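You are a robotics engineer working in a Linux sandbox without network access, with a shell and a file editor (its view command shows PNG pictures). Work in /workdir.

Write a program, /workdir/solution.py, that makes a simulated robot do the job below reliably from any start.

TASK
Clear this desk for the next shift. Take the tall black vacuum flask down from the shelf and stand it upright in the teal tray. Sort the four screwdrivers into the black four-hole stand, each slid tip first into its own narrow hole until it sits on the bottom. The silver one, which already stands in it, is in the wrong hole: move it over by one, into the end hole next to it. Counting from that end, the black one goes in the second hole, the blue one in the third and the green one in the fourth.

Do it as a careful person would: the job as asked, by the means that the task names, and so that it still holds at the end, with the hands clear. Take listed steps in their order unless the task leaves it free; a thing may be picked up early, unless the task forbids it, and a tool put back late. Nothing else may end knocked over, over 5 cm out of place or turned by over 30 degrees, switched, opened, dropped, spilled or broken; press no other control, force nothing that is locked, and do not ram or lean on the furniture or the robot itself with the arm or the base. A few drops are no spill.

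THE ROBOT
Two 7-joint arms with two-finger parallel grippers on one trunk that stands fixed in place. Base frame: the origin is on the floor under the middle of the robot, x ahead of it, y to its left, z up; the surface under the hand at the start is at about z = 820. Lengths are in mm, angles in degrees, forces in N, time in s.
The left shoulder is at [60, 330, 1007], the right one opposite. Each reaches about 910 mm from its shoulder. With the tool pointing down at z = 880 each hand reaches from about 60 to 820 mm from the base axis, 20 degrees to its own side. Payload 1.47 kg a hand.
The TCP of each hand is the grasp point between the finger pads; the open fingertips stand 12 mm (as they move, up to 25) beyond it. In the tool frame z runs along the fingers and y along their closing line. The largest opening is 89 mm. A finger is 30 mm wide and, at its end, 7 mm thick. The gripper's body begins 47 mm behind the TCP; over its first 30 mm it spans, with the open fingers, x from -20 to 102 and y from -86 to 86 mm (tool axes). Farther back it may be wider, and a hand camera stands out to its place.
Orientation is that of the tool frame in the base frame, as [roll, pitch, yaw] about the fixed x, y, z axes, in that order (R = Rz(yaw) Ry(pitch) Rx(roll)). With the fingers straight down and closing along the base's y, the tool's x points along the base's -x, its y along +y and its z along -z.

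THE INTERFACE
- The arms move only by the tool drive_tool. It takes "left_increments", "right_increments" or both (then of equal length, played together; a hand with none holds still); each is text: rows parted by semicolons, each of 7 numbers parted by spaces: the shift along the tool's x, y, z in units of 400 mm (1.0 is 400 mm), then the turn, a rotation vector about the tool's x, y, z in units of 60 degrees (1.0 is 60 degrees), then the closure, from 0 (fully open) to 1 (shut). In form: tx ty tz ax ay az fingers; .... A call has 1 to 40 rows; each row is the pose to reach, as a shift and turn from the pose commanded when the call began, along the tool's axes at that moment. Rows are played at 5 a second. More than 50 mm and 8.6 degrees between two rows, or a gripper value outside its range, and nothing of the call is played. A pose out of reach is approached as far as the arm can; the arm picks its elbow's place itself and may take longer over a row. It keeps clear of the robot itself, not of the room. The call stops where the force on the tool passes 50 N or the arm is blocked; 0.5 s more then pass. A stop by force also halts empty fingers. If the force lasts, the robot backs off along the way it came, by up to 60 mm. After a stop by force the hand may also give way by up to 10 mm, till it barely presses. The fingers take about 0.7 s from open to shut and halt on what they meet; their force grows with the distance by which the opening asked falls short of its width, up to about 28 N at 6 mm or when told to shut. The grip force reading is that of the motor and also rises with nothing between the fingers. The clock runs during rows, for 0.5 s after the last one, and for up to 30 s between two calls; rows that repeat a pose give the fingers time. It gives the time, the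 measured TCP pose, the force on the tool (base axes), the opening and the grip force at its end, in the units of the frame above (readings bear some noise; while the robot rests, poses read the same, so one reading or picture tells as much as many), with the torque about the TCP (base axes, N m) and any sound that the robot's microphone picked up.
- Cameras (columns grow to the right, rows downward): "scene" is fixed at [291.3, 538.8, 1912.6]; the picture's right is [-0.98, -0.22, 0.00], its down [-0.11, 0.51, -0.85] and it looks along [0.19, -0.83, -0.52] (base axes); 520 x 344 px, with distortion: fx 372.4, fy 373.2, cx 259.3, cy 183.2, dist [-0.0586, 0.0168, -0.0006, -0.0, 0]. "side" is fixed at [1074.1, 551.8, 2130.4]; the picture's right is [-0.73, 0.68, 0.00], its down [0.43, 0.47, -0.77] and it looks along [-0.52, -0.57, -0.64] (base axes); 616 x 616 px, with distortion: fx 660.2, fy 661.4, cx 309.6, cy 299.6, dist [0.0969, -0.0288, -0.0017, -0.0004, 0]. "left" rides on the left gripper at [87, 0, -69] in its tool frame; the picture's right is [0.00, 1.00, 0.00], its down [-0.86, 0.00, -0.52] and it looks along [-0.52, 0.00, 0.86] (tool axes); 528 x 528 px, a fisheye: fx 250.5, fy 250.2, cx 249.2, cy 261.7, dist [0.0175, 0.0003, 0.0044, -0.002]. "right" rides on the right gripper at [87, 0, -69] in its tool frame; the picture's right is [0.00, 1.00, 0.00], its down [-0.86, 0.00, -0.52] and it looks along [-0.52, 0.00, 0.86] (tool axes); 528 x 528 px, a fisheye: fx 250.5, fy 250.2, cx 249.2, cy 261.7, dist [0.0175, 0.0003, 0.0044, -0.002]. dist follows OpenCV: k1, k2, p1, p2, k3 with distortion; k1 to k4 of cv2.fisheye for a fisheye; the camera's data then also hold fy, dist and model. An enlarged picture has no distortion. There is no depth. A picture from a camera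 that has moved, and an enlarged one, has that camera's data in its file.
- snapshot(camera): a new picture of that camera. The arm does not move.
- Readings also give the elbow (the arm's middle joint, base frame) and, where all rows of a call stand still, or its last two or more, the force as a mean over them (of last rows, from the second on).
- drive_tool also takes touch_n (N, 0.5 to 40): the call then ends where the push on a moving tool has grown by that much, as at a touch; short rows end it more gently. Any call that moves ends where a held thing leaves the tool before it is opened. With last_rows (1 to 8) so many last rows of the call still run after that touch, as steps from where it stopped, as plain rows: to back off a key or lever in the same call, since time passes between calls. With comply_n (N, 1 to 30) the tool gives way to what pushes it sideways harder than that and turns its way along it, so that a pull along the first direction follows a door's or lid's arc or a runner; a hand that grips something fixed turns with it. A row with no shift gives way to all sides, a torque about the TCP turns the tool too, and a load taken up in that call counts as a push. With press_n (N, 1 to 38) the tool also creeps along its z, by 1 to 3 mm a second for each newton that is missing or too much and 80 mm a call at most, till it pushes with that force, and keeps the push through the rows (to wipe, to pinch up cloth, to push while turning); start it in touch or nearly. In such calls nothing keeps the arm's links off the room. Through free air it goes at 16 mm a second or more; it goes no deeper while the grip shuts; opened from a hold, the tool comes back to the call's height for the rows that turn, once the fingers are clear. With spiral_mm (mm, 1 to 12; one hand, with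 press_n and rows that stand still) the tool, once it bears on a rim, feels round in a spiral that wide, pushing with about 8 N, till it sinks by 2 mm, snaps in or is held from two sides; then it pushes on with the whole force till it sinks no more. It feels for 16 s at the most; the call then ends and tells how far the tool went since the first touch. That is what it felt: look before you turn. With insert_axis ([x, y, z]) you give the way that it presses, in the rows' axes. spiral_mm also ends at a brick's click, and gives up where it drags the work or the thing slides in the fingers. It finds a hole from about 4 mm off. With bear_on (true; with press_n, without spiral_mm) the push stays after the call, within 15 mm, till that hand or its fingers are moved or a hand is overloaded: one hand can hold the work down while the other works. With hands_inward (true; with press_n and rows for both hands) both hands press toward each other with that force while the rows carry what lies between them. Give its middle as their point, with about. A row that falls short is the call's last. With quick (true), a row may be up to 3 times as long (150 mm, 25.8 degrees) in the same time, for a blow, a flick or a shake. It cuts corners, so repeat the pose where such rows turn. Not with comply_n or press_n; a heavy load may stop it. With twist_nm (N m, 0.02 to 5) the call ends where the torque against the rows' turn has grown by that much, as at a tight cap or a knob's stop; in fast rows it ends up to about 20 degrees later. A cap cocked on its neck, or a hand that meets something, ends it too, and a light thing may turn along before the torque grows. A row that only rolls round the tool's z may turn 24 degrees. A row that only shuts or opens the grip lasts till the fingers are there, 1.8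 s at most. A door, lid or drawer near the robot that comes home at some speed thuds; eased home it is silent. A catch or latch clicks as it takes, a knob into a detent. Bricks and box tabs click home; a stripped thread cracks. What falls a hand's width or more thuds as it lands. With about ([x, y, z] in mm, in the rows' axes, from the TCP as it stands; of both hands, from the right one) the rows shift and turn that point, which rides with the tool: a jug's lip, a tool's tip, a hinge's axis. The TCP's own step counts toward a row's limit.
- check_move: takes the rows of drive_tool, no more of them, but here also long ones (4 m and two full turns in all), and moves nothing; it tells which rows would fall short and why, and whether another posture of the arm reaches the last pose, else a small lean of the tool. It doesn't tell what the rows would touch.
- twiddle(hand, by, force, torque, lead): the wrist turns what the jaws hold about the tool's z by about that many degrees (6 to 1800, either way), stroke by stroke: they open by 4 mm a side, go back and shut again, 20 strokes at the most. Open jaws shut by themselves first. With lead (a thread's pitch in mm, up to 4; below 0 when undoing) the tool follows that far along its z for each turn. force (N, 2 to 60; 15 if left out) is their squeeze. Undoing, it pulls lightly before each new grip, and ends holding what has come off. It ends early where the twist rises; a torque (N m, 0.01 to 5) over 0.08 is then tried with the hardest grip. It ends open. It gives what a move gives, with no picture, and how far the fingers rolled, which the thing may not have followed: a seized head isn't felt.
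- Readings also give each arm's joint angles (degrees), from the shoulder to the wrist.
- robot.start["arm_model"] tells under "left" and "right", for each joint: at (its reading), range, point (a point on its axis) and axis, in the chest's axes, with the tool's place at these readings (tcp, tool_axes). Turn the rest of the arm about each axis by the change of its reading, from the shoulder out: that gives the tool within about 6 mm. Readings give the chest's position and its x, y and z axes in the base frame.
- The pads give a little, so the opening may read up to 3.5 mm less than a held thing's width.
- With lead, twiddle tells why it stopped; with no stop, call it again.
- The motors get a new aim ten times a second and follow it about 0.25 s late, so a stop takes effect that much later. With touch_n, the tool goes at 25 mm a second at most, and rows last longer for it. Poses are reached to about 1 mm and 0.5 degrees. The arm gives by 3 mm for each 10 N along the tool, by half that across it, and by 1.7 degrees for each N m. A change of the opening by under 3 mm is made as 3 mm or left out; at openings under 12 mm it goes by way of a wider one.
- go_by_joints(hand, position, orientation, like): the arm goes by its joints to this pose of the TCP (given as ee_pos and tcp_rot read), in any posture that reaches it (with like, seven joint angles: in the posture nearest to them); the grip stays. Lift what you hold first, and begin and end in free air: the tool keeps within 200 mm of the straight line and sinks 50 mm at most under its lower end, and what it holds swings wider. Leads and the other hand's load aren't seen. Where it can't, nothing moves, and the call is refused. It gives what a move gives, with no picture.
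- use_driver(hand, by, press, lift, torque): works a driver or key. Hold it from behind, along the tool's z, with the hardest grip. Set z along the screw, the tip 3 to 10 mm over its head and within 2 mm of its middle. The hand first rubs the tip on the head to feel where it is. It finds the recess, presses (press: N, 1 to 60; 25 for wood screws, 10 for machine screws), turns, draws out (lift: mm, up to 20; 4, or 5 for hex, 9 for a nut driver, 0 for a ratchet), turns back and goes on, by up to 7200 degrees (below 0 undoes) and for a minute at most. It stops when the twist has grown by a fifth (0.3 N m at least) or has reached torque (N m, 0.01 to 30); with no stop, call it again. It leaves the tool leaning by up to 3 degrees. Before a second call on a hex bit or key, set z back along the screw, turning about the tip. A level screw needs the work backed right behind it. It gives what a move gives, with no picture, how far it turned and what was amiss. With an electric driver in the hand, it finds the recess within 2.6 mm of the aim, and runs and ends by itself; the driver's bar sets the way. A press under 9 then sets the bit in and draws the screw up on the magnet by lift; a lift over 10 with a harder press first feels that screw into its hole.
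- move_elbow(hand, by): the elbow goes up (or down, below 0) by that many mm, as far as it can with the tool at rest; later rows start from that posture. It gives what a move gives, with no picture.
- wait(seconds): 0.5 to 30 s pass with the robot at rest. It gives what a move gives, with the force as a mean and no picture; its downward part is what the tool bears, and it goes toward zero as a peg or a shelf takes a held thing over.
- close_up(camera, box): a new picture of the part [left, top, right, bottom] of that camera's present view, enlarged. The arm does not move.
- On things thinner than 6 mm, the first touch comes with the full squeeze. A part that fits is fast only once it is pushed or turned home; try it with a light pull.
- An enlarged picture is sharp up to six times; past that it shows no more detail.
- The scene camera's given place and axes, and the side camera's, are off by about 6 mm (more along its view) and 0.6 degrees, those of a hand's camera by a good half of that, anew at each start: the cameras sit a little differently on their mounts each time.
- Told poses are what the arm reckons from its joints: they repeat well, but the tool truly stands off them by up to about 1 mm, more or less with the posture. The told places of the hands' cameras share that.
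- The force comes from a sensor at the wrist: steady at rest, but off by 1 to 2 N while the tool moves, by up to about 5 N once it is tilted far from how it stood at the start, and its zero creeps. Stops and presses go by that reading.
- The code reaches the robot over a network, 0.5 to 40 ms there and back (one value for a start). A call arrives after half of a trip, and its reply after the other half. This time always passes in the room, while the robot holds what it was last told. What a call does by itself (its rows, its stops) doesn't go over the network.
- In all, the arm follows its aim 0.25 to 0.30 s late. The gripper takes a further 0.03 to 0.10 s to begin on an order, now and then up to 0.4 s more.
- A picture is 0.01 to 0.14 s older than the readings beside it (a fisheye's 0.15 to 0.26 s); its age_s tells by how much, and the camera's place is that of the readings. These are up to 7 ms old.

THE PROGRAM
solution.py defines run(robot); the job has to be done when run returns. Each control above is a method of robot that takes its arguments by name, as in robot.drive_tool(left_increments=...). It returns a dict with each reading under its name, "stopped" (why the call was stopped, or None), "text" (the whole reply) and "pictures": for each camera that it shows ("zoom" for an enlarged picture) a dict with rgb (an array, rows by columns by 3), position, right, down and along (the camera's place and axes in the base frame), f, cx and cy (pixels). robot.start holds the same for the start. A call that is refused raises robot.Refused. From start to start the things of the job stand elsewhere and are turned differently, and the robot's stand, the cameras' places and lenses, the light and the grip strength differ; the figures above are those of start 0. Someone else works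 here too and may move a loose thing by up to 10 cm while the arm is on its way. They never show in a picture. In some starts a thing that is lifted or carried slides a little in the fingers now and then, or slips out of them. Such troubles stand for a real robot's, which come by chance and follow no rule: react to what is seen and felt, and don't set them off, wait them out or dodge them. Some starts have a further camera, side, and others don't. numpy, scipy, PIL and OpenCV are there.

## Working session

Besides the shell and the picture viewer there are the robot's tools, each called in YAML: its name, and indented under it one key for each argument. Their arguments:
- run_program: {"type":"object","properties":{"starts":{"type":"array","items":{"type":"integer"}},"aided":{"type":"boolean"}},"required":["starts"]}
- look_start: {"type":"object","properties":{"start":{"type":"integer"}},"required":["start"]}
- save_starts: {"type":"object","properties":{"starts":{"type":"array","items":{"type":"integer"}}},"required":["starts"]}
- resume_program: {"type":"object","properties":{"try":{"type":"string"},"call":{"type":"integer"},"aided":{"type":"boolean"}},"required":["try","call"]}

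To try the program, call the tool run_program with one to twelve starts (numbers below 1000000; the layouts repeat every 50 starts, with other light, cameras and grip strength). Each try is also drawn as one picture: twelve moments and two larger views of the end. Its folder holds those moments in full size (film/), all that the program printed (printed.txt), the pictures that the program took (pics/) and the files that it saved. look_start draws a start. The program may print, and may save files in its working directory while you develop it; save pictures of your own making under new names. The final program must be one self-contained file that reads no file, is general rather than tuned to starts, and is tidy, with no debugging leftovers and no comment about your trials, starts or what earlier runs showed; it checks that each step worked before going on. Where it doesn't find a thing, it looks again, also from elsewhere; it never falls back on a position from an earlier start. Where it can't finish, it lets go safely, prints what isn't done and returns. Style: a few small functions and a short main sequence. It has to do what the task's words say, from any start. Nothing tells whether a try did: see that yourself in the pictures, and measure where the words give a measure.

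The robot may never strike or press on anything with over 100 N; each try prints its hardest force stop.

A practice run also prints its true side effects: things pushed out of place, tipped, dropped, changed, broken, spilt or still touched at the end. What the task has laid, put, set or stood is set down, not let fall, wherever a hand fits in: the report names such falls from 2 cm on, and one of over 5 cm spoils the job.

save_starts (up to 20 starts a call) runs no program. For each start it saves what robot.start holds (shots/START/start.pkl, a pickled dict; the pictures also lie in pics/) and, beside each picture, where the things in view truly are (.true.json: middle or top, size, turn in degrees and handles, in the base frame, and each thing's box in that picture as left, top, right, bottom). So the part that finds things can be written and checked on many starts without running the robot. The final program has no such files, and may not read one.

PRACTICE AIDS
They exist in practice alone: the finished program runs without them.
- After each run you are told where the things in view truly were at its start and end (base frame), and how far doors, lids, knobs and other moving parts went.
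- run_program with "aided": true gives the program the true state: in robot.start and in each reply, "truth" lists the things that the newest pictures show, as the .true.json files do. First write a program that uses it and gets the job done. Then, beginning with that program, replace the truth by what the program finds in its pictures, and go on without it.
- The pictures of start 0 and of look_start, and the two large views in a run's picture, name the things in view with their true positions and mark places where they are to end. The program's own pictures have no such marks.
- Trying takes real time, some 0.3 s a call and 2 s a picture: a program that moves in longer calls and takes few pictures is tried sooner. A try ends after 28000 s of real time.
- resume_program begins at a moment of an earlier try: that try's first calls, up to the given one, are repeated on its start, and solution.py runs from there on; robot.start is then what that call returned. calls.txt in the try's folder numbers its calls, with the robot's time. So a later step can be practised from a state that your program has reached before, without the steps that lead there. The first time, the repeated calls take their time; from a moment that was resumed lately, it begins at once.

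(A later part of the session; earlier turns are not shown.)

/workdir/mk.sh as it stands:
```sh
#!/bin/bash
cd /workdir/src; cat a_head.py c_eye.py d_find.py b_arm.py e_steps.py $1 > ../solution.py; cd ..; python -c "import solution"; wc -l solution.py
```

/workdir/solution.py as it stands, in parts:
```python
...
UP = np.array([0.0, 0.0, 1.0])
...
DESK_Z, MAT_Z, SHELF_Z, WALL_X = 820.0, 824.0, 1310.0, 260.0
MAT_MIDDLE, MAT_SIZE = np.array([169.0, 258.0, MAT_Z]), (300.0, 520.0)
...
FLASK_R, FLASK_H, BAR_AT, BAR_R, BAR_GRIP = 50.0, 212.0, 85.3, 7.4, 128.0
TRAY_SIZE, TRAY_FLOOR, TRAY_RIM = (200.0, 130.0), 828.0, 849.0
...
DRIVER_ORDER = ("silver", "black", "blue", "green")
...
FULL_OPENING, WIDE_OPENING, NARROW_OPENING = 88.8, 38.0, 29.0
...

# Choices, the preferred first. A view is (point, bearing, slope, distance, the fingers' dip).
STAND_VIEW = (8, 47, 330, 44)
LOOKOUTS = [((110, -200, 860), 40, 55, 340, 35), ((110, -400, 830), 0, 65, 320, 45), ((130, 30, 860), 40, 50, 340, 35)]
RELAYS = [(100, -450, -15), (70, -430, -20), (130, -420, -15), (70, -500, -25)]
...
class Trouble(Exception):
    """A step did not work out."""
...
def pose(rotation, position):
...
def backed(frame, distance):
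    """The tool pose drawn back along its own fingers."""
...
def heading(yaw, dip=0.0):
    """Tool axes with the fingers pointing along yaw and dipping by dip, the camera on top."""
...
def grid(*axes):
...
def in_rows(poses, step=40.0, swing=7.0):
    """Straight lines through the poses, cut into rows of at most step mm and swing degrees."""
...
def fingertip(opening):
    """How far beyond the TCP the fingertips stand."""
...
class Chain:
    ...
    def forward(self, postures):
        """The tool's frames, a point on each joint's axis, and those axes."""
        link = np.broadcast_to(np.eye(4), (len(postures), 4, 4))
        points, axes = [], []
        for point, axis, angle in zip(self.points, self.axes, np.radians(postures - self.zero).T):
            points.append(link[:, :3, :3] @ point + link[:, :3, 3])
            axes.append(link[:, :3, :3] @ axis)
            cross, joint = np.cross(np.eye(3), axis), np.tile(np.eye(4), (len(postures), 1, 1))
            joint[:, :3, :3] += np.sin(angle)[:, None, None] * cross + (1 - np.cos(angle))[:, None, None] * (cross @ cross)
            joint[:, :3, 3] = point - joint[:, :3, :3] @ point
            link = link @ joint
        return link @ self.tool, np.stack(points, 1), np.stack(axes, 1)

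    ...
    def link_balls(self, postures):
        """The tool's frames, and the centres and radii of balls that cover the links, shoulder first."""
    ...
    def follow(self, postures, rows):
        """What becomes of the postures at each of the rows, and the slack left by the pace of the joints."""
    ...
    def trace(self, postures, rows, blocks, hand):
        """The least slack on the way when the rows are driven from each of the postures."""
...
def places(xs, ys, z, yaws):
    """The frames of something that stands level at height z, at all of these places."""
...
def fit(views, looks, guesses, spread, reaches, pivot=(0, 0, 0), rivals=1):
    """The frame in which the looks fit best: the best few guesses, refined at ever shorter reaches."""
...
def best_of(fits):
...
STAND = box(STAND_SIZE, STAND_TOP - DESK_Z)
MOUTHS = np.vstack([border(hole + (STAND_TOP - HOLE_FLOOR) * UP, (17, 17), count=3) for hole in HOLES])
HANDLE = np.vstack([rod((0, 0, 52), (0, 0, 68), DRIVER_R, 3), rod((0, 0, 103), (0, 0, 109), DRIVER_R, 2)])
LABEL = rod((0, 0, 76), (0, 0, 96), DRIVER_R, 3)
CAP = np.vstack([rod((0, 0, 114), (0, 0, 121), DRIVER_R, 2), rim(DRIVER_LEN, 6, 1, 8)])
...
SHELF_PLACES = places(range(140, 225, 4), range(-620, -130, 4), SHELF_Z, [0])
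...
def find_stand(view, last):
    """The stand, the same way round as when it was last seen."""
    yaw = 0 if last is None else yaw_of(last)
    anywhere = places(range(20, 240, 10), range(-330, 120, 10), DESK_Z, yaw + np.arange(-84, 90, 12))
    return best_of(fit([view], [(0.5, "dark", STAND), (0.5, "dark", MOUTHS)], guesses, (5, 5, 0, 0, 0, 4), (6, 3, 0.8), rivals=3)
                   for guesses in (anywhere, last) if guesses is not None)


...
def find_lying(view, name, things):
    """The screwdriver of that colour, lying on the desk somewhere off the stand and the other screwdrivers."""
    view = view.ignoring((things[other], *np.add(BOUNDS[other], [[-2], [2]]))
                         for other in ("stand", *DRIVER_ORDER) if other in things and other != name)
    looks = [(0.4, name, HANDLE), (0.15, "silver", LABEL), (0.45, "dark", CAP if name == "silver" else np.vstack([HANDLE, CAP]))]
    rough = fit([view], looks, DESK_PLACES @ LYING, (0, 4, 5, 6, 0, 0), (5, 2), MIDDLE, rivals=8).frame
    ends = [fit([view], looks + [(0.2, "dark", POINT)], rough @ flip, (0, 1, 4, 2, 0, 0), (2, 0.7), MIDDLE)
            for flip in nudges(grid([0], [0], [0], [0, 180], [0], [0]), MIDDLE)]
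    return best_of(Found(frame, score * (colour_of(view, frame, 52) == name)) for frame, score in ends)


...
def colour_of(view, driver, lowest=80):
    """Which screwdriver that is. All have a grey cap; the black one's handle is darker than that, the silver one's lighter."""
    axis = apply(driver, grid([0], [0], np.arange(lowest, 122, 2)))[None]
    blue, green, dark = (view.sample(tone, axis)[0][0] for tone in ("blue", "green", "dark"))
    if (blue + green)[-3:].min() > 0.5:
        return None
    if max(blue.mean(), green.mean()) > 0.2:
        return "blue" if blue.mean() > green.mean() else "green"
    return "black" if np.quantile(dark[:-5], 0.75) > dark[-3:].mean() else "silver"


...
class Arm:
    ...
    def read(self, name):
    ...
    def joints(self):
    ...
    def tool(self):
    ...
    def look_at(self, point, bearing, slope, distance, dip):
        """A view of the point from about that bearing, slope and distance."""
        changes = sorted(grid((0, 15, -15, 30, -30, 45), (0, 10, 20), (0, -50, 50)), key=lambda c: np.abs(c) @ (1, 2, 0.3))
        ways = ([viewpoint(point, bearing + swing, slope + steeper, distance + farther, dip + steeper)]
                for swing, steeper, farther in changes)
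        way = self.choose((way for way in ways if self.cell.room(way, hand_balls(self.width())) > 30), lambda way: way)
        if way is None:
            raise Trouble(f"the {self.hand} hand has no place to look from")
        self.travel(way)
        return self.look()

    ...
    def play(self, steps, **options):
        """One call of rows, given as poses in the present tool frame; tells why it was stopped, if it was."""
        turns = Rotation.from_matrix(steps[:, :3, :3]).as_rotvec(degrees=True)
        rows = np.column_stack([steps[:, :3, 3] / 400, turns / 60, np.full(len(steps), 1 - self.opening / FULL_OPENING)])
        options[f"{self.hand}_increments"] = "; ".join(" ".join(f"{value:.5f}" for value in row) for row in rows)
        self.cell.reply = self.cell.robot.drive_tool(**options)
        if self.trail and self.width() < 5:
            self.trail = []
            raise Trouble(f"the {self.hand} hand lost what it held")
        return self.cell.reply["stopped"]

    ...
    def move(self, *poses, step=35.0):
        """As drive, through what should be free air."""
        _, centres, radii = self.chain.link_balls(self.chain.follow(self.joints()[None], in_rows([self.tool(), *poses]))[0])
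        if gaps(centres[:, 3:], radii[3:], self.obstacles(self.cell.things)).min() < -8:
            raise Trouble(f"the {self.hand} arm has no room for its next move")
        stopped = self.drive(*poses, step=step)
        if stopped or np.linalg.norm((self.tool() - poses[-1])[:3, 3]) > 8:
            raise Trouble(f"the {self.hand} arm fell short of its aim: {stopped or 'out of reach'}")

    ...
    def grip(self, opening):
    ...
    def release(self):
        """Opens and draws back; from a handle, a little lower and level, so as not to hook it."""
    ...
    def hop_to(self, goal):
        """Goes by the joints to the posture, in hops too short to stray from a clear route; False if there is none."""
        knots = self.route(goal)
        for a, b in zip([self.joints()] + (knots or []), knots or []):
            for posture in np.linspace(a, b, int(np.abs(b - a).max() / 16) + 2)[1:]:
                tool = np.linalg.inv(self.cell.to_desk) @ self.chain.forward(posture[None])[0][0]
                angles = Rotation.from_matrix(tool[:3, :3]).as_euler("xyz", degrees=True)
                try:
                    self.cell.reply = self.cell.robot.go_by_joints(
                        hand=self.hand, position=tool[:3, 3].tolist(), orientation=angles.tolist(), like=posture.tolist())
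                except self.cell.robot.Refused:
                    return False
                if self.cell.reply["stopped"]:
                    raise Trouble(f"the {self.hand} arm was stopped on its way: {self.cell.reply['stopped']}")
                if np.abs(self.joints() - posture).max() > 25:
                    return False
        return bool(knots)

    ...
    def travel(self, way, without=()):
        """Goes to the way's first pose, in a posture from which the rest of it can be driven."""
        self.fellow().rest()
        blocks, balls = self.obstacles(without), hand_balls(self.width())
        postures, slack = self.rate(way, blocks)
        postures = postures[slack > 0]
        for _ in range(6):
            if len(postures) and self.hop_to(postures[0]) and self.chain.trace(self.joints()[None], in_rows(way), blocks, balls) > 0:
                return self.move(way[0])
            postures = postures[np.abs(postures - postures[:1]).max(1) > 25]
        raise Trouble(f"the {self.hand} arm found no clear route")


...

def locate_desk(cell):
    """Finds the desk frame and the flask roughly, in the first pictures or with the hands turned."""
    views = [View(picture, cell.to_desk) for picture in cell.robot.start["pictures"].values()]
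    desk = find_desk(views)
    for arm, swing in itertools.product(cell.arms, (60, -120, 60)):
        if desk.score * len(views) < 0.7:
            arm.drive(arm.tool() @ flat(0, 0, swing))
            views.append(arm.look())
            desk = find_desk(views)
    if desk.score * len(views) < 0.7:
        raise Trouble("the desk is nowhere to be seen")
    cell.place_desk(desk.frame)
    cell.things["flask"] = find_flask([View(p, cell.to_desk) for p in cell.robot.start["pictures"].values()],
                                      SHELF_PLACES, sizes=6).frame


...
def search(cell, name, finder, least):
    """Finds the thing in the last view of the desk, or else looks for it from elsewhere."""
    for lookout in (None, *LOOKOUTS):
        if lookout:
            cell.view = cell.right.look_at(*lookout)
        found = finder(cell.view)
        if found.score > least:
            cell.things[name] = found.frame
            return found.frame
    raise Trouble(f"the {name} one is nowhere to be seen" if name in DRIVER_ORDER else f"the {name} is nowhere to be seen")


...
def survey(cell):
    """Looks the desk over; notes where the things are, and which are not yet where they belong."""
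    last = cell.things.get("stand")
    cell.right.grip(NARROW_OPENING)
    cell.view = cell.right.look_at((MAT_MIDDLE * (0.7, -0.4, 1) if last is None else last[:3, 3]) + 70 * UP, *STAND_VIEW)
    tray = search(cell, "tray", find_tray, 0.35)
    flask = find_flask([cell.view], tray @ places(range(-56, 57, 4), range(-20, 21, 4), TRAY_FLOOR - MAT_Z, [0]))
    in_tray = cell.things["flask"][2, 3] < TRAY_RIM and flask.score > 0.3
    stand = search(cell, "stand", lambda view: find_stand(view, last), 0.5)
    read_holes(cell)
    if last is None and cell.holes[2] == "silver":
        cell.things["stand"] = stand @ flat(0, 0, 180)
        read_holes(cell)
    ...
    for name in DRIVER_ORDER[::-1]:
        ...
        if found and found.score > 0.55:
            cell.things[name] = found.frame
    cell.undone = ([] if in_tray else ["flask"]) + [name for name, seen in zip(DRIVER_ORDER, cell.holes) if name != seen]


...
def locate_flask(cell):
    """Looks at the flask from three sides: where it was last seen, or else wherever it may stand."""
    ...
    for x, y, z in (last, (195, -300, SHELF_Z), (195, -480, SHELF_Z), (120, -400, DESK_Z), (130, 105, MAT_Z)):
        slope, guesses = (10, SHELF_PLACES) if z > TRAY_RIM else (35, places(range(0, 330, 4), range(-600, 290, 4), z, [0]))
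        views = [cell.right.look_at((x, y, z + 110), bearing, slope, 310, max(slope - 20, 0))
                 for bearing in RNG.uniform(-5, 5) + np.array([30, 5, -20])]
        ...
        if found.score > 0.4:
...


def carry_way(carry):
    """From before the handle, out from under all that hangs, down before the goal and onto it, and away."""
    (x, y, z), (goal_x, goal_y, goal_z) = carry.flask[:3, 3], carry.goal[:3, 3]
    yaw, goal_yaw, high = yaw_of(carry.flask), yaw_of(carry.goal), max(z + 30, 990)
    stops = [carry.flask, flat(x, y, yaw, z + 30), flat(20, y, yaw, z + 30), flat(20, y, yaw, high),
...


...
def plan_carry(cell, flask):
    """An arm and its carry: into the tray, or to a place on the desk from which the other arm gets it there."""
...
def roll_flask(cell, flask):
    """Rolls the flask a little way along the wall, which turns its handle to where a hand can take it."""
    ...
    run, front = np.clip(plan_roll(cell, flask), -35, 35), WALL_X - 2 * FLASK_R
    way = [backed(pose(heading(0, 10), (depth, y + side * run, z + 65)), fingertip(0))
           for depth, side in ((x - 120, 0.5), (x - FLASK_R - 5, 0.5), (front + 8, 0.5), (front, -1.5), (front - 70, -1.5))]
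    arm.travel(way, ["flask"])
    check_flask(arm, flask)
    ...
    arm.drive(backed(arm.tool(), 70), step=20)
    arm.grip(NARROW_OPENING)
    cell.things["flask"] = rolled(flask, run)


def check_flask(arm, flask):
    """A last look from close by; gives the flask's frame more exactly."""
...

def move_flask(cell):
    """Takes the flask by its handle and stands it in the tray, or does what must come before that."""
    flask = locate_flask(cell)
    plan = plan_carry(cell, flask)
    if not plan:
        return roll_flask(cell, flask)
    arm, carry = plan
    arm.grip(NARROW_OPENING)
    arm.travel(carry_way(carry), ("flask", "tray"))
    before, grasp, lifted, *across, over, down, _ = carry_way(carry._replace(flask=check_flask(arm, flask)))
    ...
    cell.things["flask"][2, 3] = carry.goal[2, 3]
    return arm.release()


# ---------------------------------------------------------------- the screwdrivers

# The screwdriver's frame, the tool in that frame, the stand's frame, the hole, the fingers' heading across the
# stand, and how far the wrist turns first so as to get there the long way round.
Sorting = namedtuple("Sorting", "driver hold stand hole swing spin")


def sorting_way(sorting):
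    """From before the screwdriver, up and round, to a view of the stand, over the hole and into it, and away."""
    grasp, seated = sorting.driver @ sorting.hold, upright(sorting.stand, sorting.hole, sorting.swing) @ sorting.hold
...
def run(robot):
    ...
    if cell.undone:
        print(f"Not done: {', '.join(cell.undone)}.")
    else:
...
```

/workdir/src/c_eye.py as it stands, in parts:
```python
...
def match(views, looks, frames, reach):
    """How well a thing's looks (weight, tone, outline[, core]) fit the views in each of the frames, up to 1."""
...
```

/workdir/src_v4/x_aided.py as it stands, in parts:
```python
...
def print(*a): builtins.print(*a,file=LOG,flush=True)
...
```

```bash
cd /workdir && python - <<'E'
def sub(p,*pairs):
    p='src/'+p+'.py';s=open(p).read()
    for a,b in pairs:
        assert s.count(a)==1,a
        s=s.replace(a,b)
    open(p,'w').write(s)
sub('a_head',
('''            joint[:, :3, :3] += np.sin(angle)[:, None, None] * cross + (1 - np.cos(angle))[:, None, None] * (cross @ cross)
''','''            joint[:, :3, :3] += np.multiply.outer(np.sin(angle), cross)
            joint[:, :3, :3] += np.multiply.outer(1 - np.cos(angle), cross @ cross)
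'''),
('''# Choices, the preferred first. A view is (point, bearing, slope, distance, the fingers' dip).
STAND_VIEW = (8, 47, 330, 44)
''','''# Choices, the preferred first. A view is (point, bearing, slope, distance, the fingers' dip); a relay is a place
# (x, y, the fingers' heading) on the desk where one arm leaves the flask for the other; a swing is the fingers'
# heading across the stand.
DESK_MIDDLE, DESK_VIEW = np.array([120.0, -100.0, DESK_Z]), (8, 47, 330, 44)
'''))
sub('b_arm',
('''        changes = sorted(grid((0, 15, -15, 30, -30, 45), (0, 10, 20), (0, -50, 50)), key=lambda c: np.abs(c) @ (1, 2, 0.3))
''','''        changes = sorted(grid((0, 15, -15, 30, -30, 45), (0, 10, 20), (0, -50, 50)),
                         key=lambda change: np.abs(change) @ (1, 2, 0.3))
'''),
('''        rows = np.column_stack([steps[:, :3, 3] / 400, turns / 60, np.full(len(steps), 1 - self.opening / FULL_OPENING)])
''','''        closure = np.full(len(steps), 1 - self.opening / FULL_OPENING)
        rows = np.column_stack([steps[:, :3, 3] / 400, turns / 60, closure])
'''),
('''        _, centres, radii = self.chain.link_balls(self.chain.follow(self.joints()[None], in_rows([self.tool(), *poses]))[0])
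''','''        postures, _ = self.chain.follow(self.joints()[None], in_rows([self.tool(), *poses]))
        _, centres, radii = self.chain.link_balls(postures)
'''),
('''                    self.cell.reply = self.cell.robot.go_by_joints(
                        hand=self.hand, position=tool[:3, 3].tolist(), orientation=angles.tolist(), like=posture.tolist())
''','''                    self.cell.reply = self.cell.robot.go_by_joints(hand=self.hand, position=tool[:3, 3].tolist(),
                                                                   orientation=angles.tolist(), like=posture.tolist())
'''),
('''            if len(postures) and self.hop_to(postures[0]) and self.chain.trace(self.joints()[None], in_rows(way), blocks, balls) > 0:
''','''            arrived = len(postures) and self.hop_to(postures[0])
            if arrived and self.chain.trace(self.joints()[None], in_rows(way), blocks, balls) > 0:
'''))
sub('d_find',
('''    return best_of(fit([view], [(0.5, "dark", STAND), (0.5, "dark", MOUTHS)], guesses, (5, 5, 0, 0, 0, 4), (6, 3, 0.8), rivals=3)
''','''    looks = [(0.5, "dark", STAND), (0.5, "dark", MOUTHS)]
    return best_of(fit([view], looks, guesses, (5, 5, 0, 0, 0, 4), (6, 3, 0.8), rivals=3)
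'''),
('''    looks = [(0.4, name, HANDLE), (0.15, "silver", LABEL), (0.45, "dark", CAP if name == "silver" else np.vstack([HANDLE, CAP]))]
''','''    dark_parts = CAP if name == "silver" else np.vstack([HANDLE, CAP])
    looks = [(0.4, name, HANDLE), (0.15, "silver", LABEL), (0.45, "dark", dark_parts)]
'''),
('''    """Which screwdriver that is. All have a grey cap; the black one's handle is darker than that, the silver one's lighter."""
''','''    """Which screwdriver that is; the black one's handle is darker than its grey cap, the silver one's lighter."""
'''))
sub('e_steps',
('''    raise Trouble(f"the {name} one is nowhere to be seen" if name in DRIVER_ORDER else f"the {name} is nowhere to be seen")
''','''    raise Trouble(f"the {title(name)} is nowhere to be seen")
'''),
('''def locate_desk(cell):''','''def title(name):
    return f"{name} screwdriver" if name in DRIVER_ORDER else name


def locate_desk(cell):'''),
('''    cell.view = cell.right.look_at((MAT_MIDDLE * (0.7, -0.4, 1) if last is None else last[:3, 3]) + 70 * UP, *STAND_VIEW)
''','''    cell.view = cell.right.look_at((DESK_MIDDLE if last is None else last[:3, 3]) + 70 * UP, *DESK_VIEW)
'''),
('''    cell.undone = ([] if in_tray else ["flask"]) + [name for name, seen in zip(DRIVER_ORDER, cell.holes) if name != seen]
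''','''    cell.undone = [] if in_tray else ["flask"]
    cell.undone += [name for name, seen in zip(DRIVER_ORDER, cell.holes) if name != seen]
'''),
('''        slope, guesses = (10, SHELF_PLACES) if z > TRAY_RIM else (35, places(range(0, 330, 4), range(-600, 290, 4), z, [0]))
''','''        slope = 10 if z > TRAY_RIM else 35
        guesses = SHELF_PLACES if z > TRAY_RIM else places(range(0, 330, 4), range(-600, 290, 4), z, [0])
'''),
('''    (x, y, z), (goal_x, goal_y, goal_z) = carry.flask[:3, 3], carry.goal[:3, 3]
''','''    (x, y, z), goal_y = carry.flask[:3, 3], carry.goal[1, 3]
'''),
('''    way = [backed(pose(heading(0, 10), (depth, y + side * run, z + 65)), fingertip(0))
           for depth, side in ((x - 120, 0.5), (x - FLASK_R - 5, 0.5), (front + 8, 0.5), (front, -1.5), (front - 70, -1.5))]
''','''    stops = [(x - 120, 0.5), (x - FLASK_R - 5, 0.5), (front + 8, 0.5), (front, -1.5), (front - 70, -1.5)]
    way = [backed(pose(heading(0, 10), (depth, y + side * run, z + 65)), fingertip(0)) for depth, side in stops]
'''),
('''    """Takes the flask by its handle and stands it in the tray, or does what must come before that."""
    flask = locate_flask(cell)
    plan = plan_carry(cell, flask)
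    if not plan:
        return roll_flask(cell, flask)
    arm, carry = plan
    arm.grip(NARROW_OPENING)
''','''    """Takes the flask by its handle and stands it on its goal."""
    flask = carry.flask
    arm.grip(NARROW_OPENING)
'''),
('def move_flask(cell):','def carry_flask(cell, arm, carry):'),
('''    flask = carry.flask
    arm.grip(NARROW_OPENING)
    arm.travel(carry_way(carry), ("flask", "tray"))
    before, grasp, lifted, *across, over, down, _ = carry_way(carry._replace(flask=check_flask(arm, flask)))
''','''    arm.grip(NARROW_OPENING)
    arm.travel(carry_way(carry), ("flask", "tray"))
    before, grasp, lifted, *across, over, down, _ = carry_way(carry._replace(flask=check_flask(arm, carry.flask)))
'''),
('''    return arm.release()
''','''    arm.release()


def move_flask(cell):
    """Carries the flask to the tray, or on its way there; rolls it first if no hand can get at its handle."""
    flask = locate_flask(cell)
    plan = plan_carry(cell, flask)
    if plan:
        carry_flask(cell, *plan)
    else:
        roll_flask(cell, flask)
'''),
('''        print(f"Not done: {', '.join(cell.undone)}.")''','''        print(f"Not done: {', '.join(map(title, cell.undone))}.")'''))
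E
./mk.sh; awk 'length>120{print FNR": "length}' solution.py; grep -h "find_flask" runs/027_start11/log.txt runs/027_start63/log.txt; sed -n '/^def carry_flask/,/^# ----.*screwdrivers/p' solution.py
```

```text
1145 solution.py
   0 find_flask [ 159.9 -384.  1310.  -167.8] s=0.28
   20 find_flask [183.  119.2 828.   -4.2] s=0.06
   39 find_flask [ 186.2 -404.5 1310.   -80.7] s=0.90
   73 find_flask [ 184.  -404.7 1310.   -79.1] s=0.68
   89 find_flask [176.7 116.5 828.   -3.7] s=0.07
   120 find_flask [  98.  -451.   820.  -104.6] s=0.91
   159 find_flask [  95.6 -449.3  820.  -103.9] s=0.68
   204 find_flask [133.3 107.  828.  -68.1] s=0.51
   241 find_flask [132.1 106.  828.  -68. ] s=0.52
   279 find_flask [132.7 105.1 828.  -68.2] s=0.52
   313 find_flask [133.3 106.  828.  -68.1] s=0.51
   346 find_flask [132.6 105.1 828.  -68.3] s=0.52
   0 find_flask [ 188.7 -425.3 1310.   -12.3] s=0.27
   20 find_flask [179.9 119.2 828.   -4.6] s=0.06
   38 find_flask [ 205.8 -422.7 1310.   106.5] s=0.86
   47 find_flask [ 202.9 -422.6 1310.   104. ] s=0.65
   61 find_flask [153.3 127.7 828.  -11.9] s=0.04
   84 find_flask [  82.  -448.4  820.    77.4] s=0.86
   118 find_flask [  77.5 -447.3  820.    76. ] s=0.63
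   156 find_flask [124.6 112.1 828.  121.2] s=0.48
   193 find_flask [124.8 112.  828.  120.8] s=0.48
   237 find_flask [125.3 113.1 828.  121.5] s=0.48
   282 find_flask [125.  112.4 828.  121.1] s=0.50
   327 find_flask [125.1 113.2 828.  121.3] s=0.50
def carry_flask(cell, arm, carry):
    """Takes the flask by its handle and stands it on its goal."""
    arm.grip(NARROW_OPENING)
    arm.travel(carry_way(carry), ("flask", "tray"))
    before, grasp, lifted, *across, over, down, _ = carry_way(carry._replace(flask=check_flask(arm, carry.flask)))
    arm.move(before, grasp, step=15)
    arm.seize(2 * BAR_R)
    arm.move(lifted, step=6)
    arm.move(*across, over, step=25)
    touched = arm.drive(shifted(over, -32 * UP), shifted(down, 6 * UP), shifted(down, -8 * UP), step=4, touch_n=5)
    if not touched or arm.height_over(down) > 16:
        raise Trouble("the flask did not come down on its place")
    cell.things["flask"] = arm.tool() @ np.linalg.inv(carry.hold)
    cell.things["flask"][2, 3] = carry.goal[2, 3]
    arm.release()


def move_flask(cell):
    """Carries the flask to the tray, or on its way there; rolls it first if no hand can get at its handle."""
    flask = locate_flask(cell)
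    plan = plan_carry(cell, flask)
    if plan:
        carry_flask(cell, *plan)
    else:
        roll_flask(cell, flask)


# ---------------------------------------------------------------- the screwdrivers
```

```bash
cd /workdir && python - <<'E'
import glob,re,collections,numpy as np
S=collections.defaultdict(list)
for f in sorted(glob.glob('runs/02[347]_*/log.txt')+glob.glob('runs/019_*/log.txt')):
    for l in open(f):
        m=re.match(r'\s+(\d+) (find_\w+)(.*?)\[(.*)\] s=([\d.-]+)',l)
        if m:
            k=m[2];v=[float(x) for x in m[4].split()]
            if k=='find_flask': k+=' start' if m[1]=='0' else ' tray' if v[2]==828 else ' shelf/desk'
            if k=='find_standing' and '/027' not in f and '/024' not in f: continue
            S[k].append(float(m[5]))
for k,v in S.items():
    v=np.sort(v);i=np.argmax(np.diff(v));print(k,len(v),'min',v[0],'max',v[-1],'widest gap',v[i],v[i+1])
E
```

```text
find_desk 36 min 0.36 max 0.67 widest gap 0.56 0.67
find_flask start 36 min 0.11 max 0.39 widest gap 0.32 0.39
find_mat 36 min 0.58 max 0.85 widest gap 0.6 0.72
find_tray 246 min 0.47 max 0.99 widest gap 0.87 0.97
find_flask tray 246 min 0.01 max 0.57 widest gap 0.07 0.44
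find_stand 426 min 0.52 max 0.93 widest gap 0.52 0.53
find_lying 734 min 0.0 max 1.14 widest gap 0.0 0.6
find_flask shelf/desk 126 min 0.27 max 0.91 widest gap 0.51 0.57
find_standing 516 min -0.01 max 1.0 widest gap 0.25 0.87
```

```bash
cd /workdir && python - <<'E'
import glob,re,collections,numpy as np
S=collections.defaultdict(list)
for f in sorted(glob.glob('runs/02[347]_*/log.txt')+glob.glob('runs/019_*/log.txt')):
    ctx='';k=0
    for l in open(f):
        if '==' in l: ctx=l.split('==')[1].split()[0];k=0
        m=re.match(r'\s+(\d+) (find_stand|find_flask|find_lying) (.*?)\[(.*)\] s=([\d.-]+)',l)
        if m:
            if m[2]=='find_flask' and ctx=='move_flask': k+=1
            S[m[2],ctx,min(k,2)].append((float(m[5]),f[5:-8],m[1]))
for k,v in S.items(): print(k,len(v),sorted(v)[:4])
E
```

```text
('find_flask', 'locate_desk', 0) 36 [(0.11, '024_start1010', '0'), (0.14, '024_start155', '0'), (0.14, '024_start79', '0'), (0.14, '027_start155', '0')]
('find_flask', 'survey', 0) 246 [(0.01, '024_start100', '162'), (0.02, '024_start100', '196'), (0.02, '024_start100', '84'), (0.03, '019_start17', '11')]
('find_stand', 'survey', 0) 246 [(0.66, '027_start11', '346'), (0.69, '019_start28', '230'), (0.7, '023_start71', '243'), (0.7, '024_start2023', '286')]
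('find_lying', 'survey', 0) 509 [(0.0, '023_start29', '198'), (0.0, '023_start29', '227'), (0.0, '023_start29', '258'), (0.6, '019_start28', '75')]
('find_flask', 'move_flask', 1) 63 [(0.66, '023_start56', '67'), (0.7, '024_start155', '35'), (0.71, '023_start56', '34'), (0.71, '027_start155', '62')]
('find_flask', 'move_flask', 2) 43 [(0.27, '024_start155', '43'), (0.31, '024_start101', '40'), (0.34, '027_start155', '69'), (0.38, '023_start26', '42')]
('find_stand', 'sort_driver', 0) 180 [(0.52, '024_start313', '287'), (0.53, '024_start2023', '270'), (0.53, '024_start261', '193'), (0.53, '024_start313', '176')]
('find_lying', 'sort_driver', 0) 225 [(0.0, '023_start29', '198'), (0.0, '023_start29', '206'), (0.0, '023_start29', '212'), (0.0, '023_start29', '219')]
('find_flask', 'roll_flask', 0) 20 [(0.73, '019_start19', '33'), (0.74, '024_start100', '531'), (0.77, '024_start100', '149'), (0.77, '024_start100', '260')]
```

```bash
cd /workdir && ./mk.sh && cp solution.py final_v5.py && cp -r src src_v5 && grep -n -E "open\(|pickle|truth|import " solution.py; sed -n 1,66p solution.py
```

```text
1145 solution.py
6:import contextlib
7:import copy
8:import itertools
9:import warnings
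10:from collections import namedtuple
12:import cv2
13:import numpy as np
14:from scipy.spatial.transform import Rotation
"""Clears the desk: the flask goes from the shelf into the tray, the screwdrivers into their stand.

All work is done in the desk frame (mm, degrees): the origin is on the floor under the desk's front
edge, level with the right end of the blue mat; x points to the wall, y to the left, z up.
"""
import contextlib
import copy
import itertools
import warnings
from collections import namedtuple

import cv2
import numpy as np
from scipy.spatial.transform import Rotation

warnings.filterwarnings("ignore", "Gimbal lock")
RNG = np.random.default_rng(0)
UP = np.array([0.0, 0.0, 1.0])

# The workplace. Furniture and equipment to keep clear of are boxes (low corner, high corner).
DESK_Z, MAT_Z, SHELF_Z, WALL_X = 820.0, 824.0, 1310.0, 260.0
MAT_MIDDLE, MAT_SIZE = np.array([169.0, 258.0, MAT_Z]), (300.0, 520.0)
STATION_MIDDLE, STATION_SIZE = np.array([163.0, 174.0, 1375.0]), (100.0, 225.0)
FURNITURE = [
    ((0, -650, 700), (500, 2000, DESK_Z)),          # desk
    ((-450, -2500, 0), (500, -640, DESK_Z)),        # side desk
    ((-250, -2500, DESK_Z), (500, -670, 1000)),     # things on the side desk
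    ((150, -650, 1278), (500, 2000, SHELF_Z)),      # shelf
    ((170, -2500, 1290), (500, -720, 1420)),        # side shelf
    ((WALL_X, -605, 0), (500, -105, 2500)),         # pillar
    ((238, -605, DESK_Z), (500, -105, 850)),        # skirting
    ((240, -190, DESK_Z), (500, -105, 1280)),       # post
    ((165, -200, 1130), (500, -150, 1280)),         # shelf bracket
    ((238, -600, 1010), (500, -490, 1125)),         # wall switch
    ((246, -180, 1365), (500, -150, 2500)),         # cable duct
    ((400, -2500, 0), (500, 2000, 2500)),           # wall
    ((80, -122, 1305), (500, 5, 1640)),             # power supply and the bags on it
    ((110, 5, 1190), (500, 2000, 1480)),            # rework station and its short cord
    ((122, 25, 1050), (145, 105, 1310)),            # its long cord
    ((-10, 290, DESK_Z), (500, 2000, 1290)),        # microscope
    ((-410, 200, 0), (-190, 800, 1080)),            # chair back
    ((-430, 260, 1080), (-190, 800, 1420)),         # headrest
    ((-410, 190, 0), (0, 800, 760)),                # seat
]

# The things of the job.
FLASK_R, FLASK_H, BAR_AT, BAR_R, BAR_GRIP = 50.0, 212.0, 85.3, 7.4, 128.0
TRAY_SIZE, TRAY_FLOOR, TRAY_RIM = (200.0, 130.0), 828.0, 849.0
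STAND_SIZE, STAND_TOP, HOLE_FLOOR, HOLE_PITCH = (50.0, 130.0), 895.0, 828.0, 30.0
DRIVER_LEN, DRIVER_R, DRIVER_GRIP, LIFT = 124.0, 6.1, 103.0, 92.0
DRIVER_ORDER = ("silver", "black", "blue", "green")
BOUNDS = {"flask": ((-50, -50, 0), (93, 50, FLASK_H)), "tray": ((-100, -65, 0), (100, 65, 25)),
          "stand": ((-25, -65, 0), (25, 65, 75)), **{name: ((-6, -6, 0), (6, 6, DRIVER_LEN)) for name in DRIVER_ORDER}}

# The robot.
FULL_OPENING, WIDE_OPENING, NARROW_OPENING = 88.8, 38.0, 29.0
CAMERA = np.array([87.0, 0.0, -69.0])
STILL = np.tile(np.eye(4), (4, 1, 1))
AMPLE, SCANT = 40.0, 8.0        # slack that is enough, and the least that will do

# Choices, the preferred first. A view is (point, bearing, slope, distance, the fingers' dip); a relay is a place
# (x, y, the fingers' heading) on the desk where one arm leaves the flask for the other; a swing is the fingers'
# heading across the stand.
DESK_MIDDLE, DESK_VIEW = np.array([120.0, -100.0, DESK_Z]), (8, 47, 330, 44)
LOOKOUTS = [((110, -200, 860), 40, 55, 340, 35), ((110, -400, 830), 0, 65, 320, 45), ((130, 30, 860), 40, 50, 340, 35)]
RELAYS = [(100, -450, -15), (70, -430, -20), (130, -420, -15), (70, -500, -25)]
```

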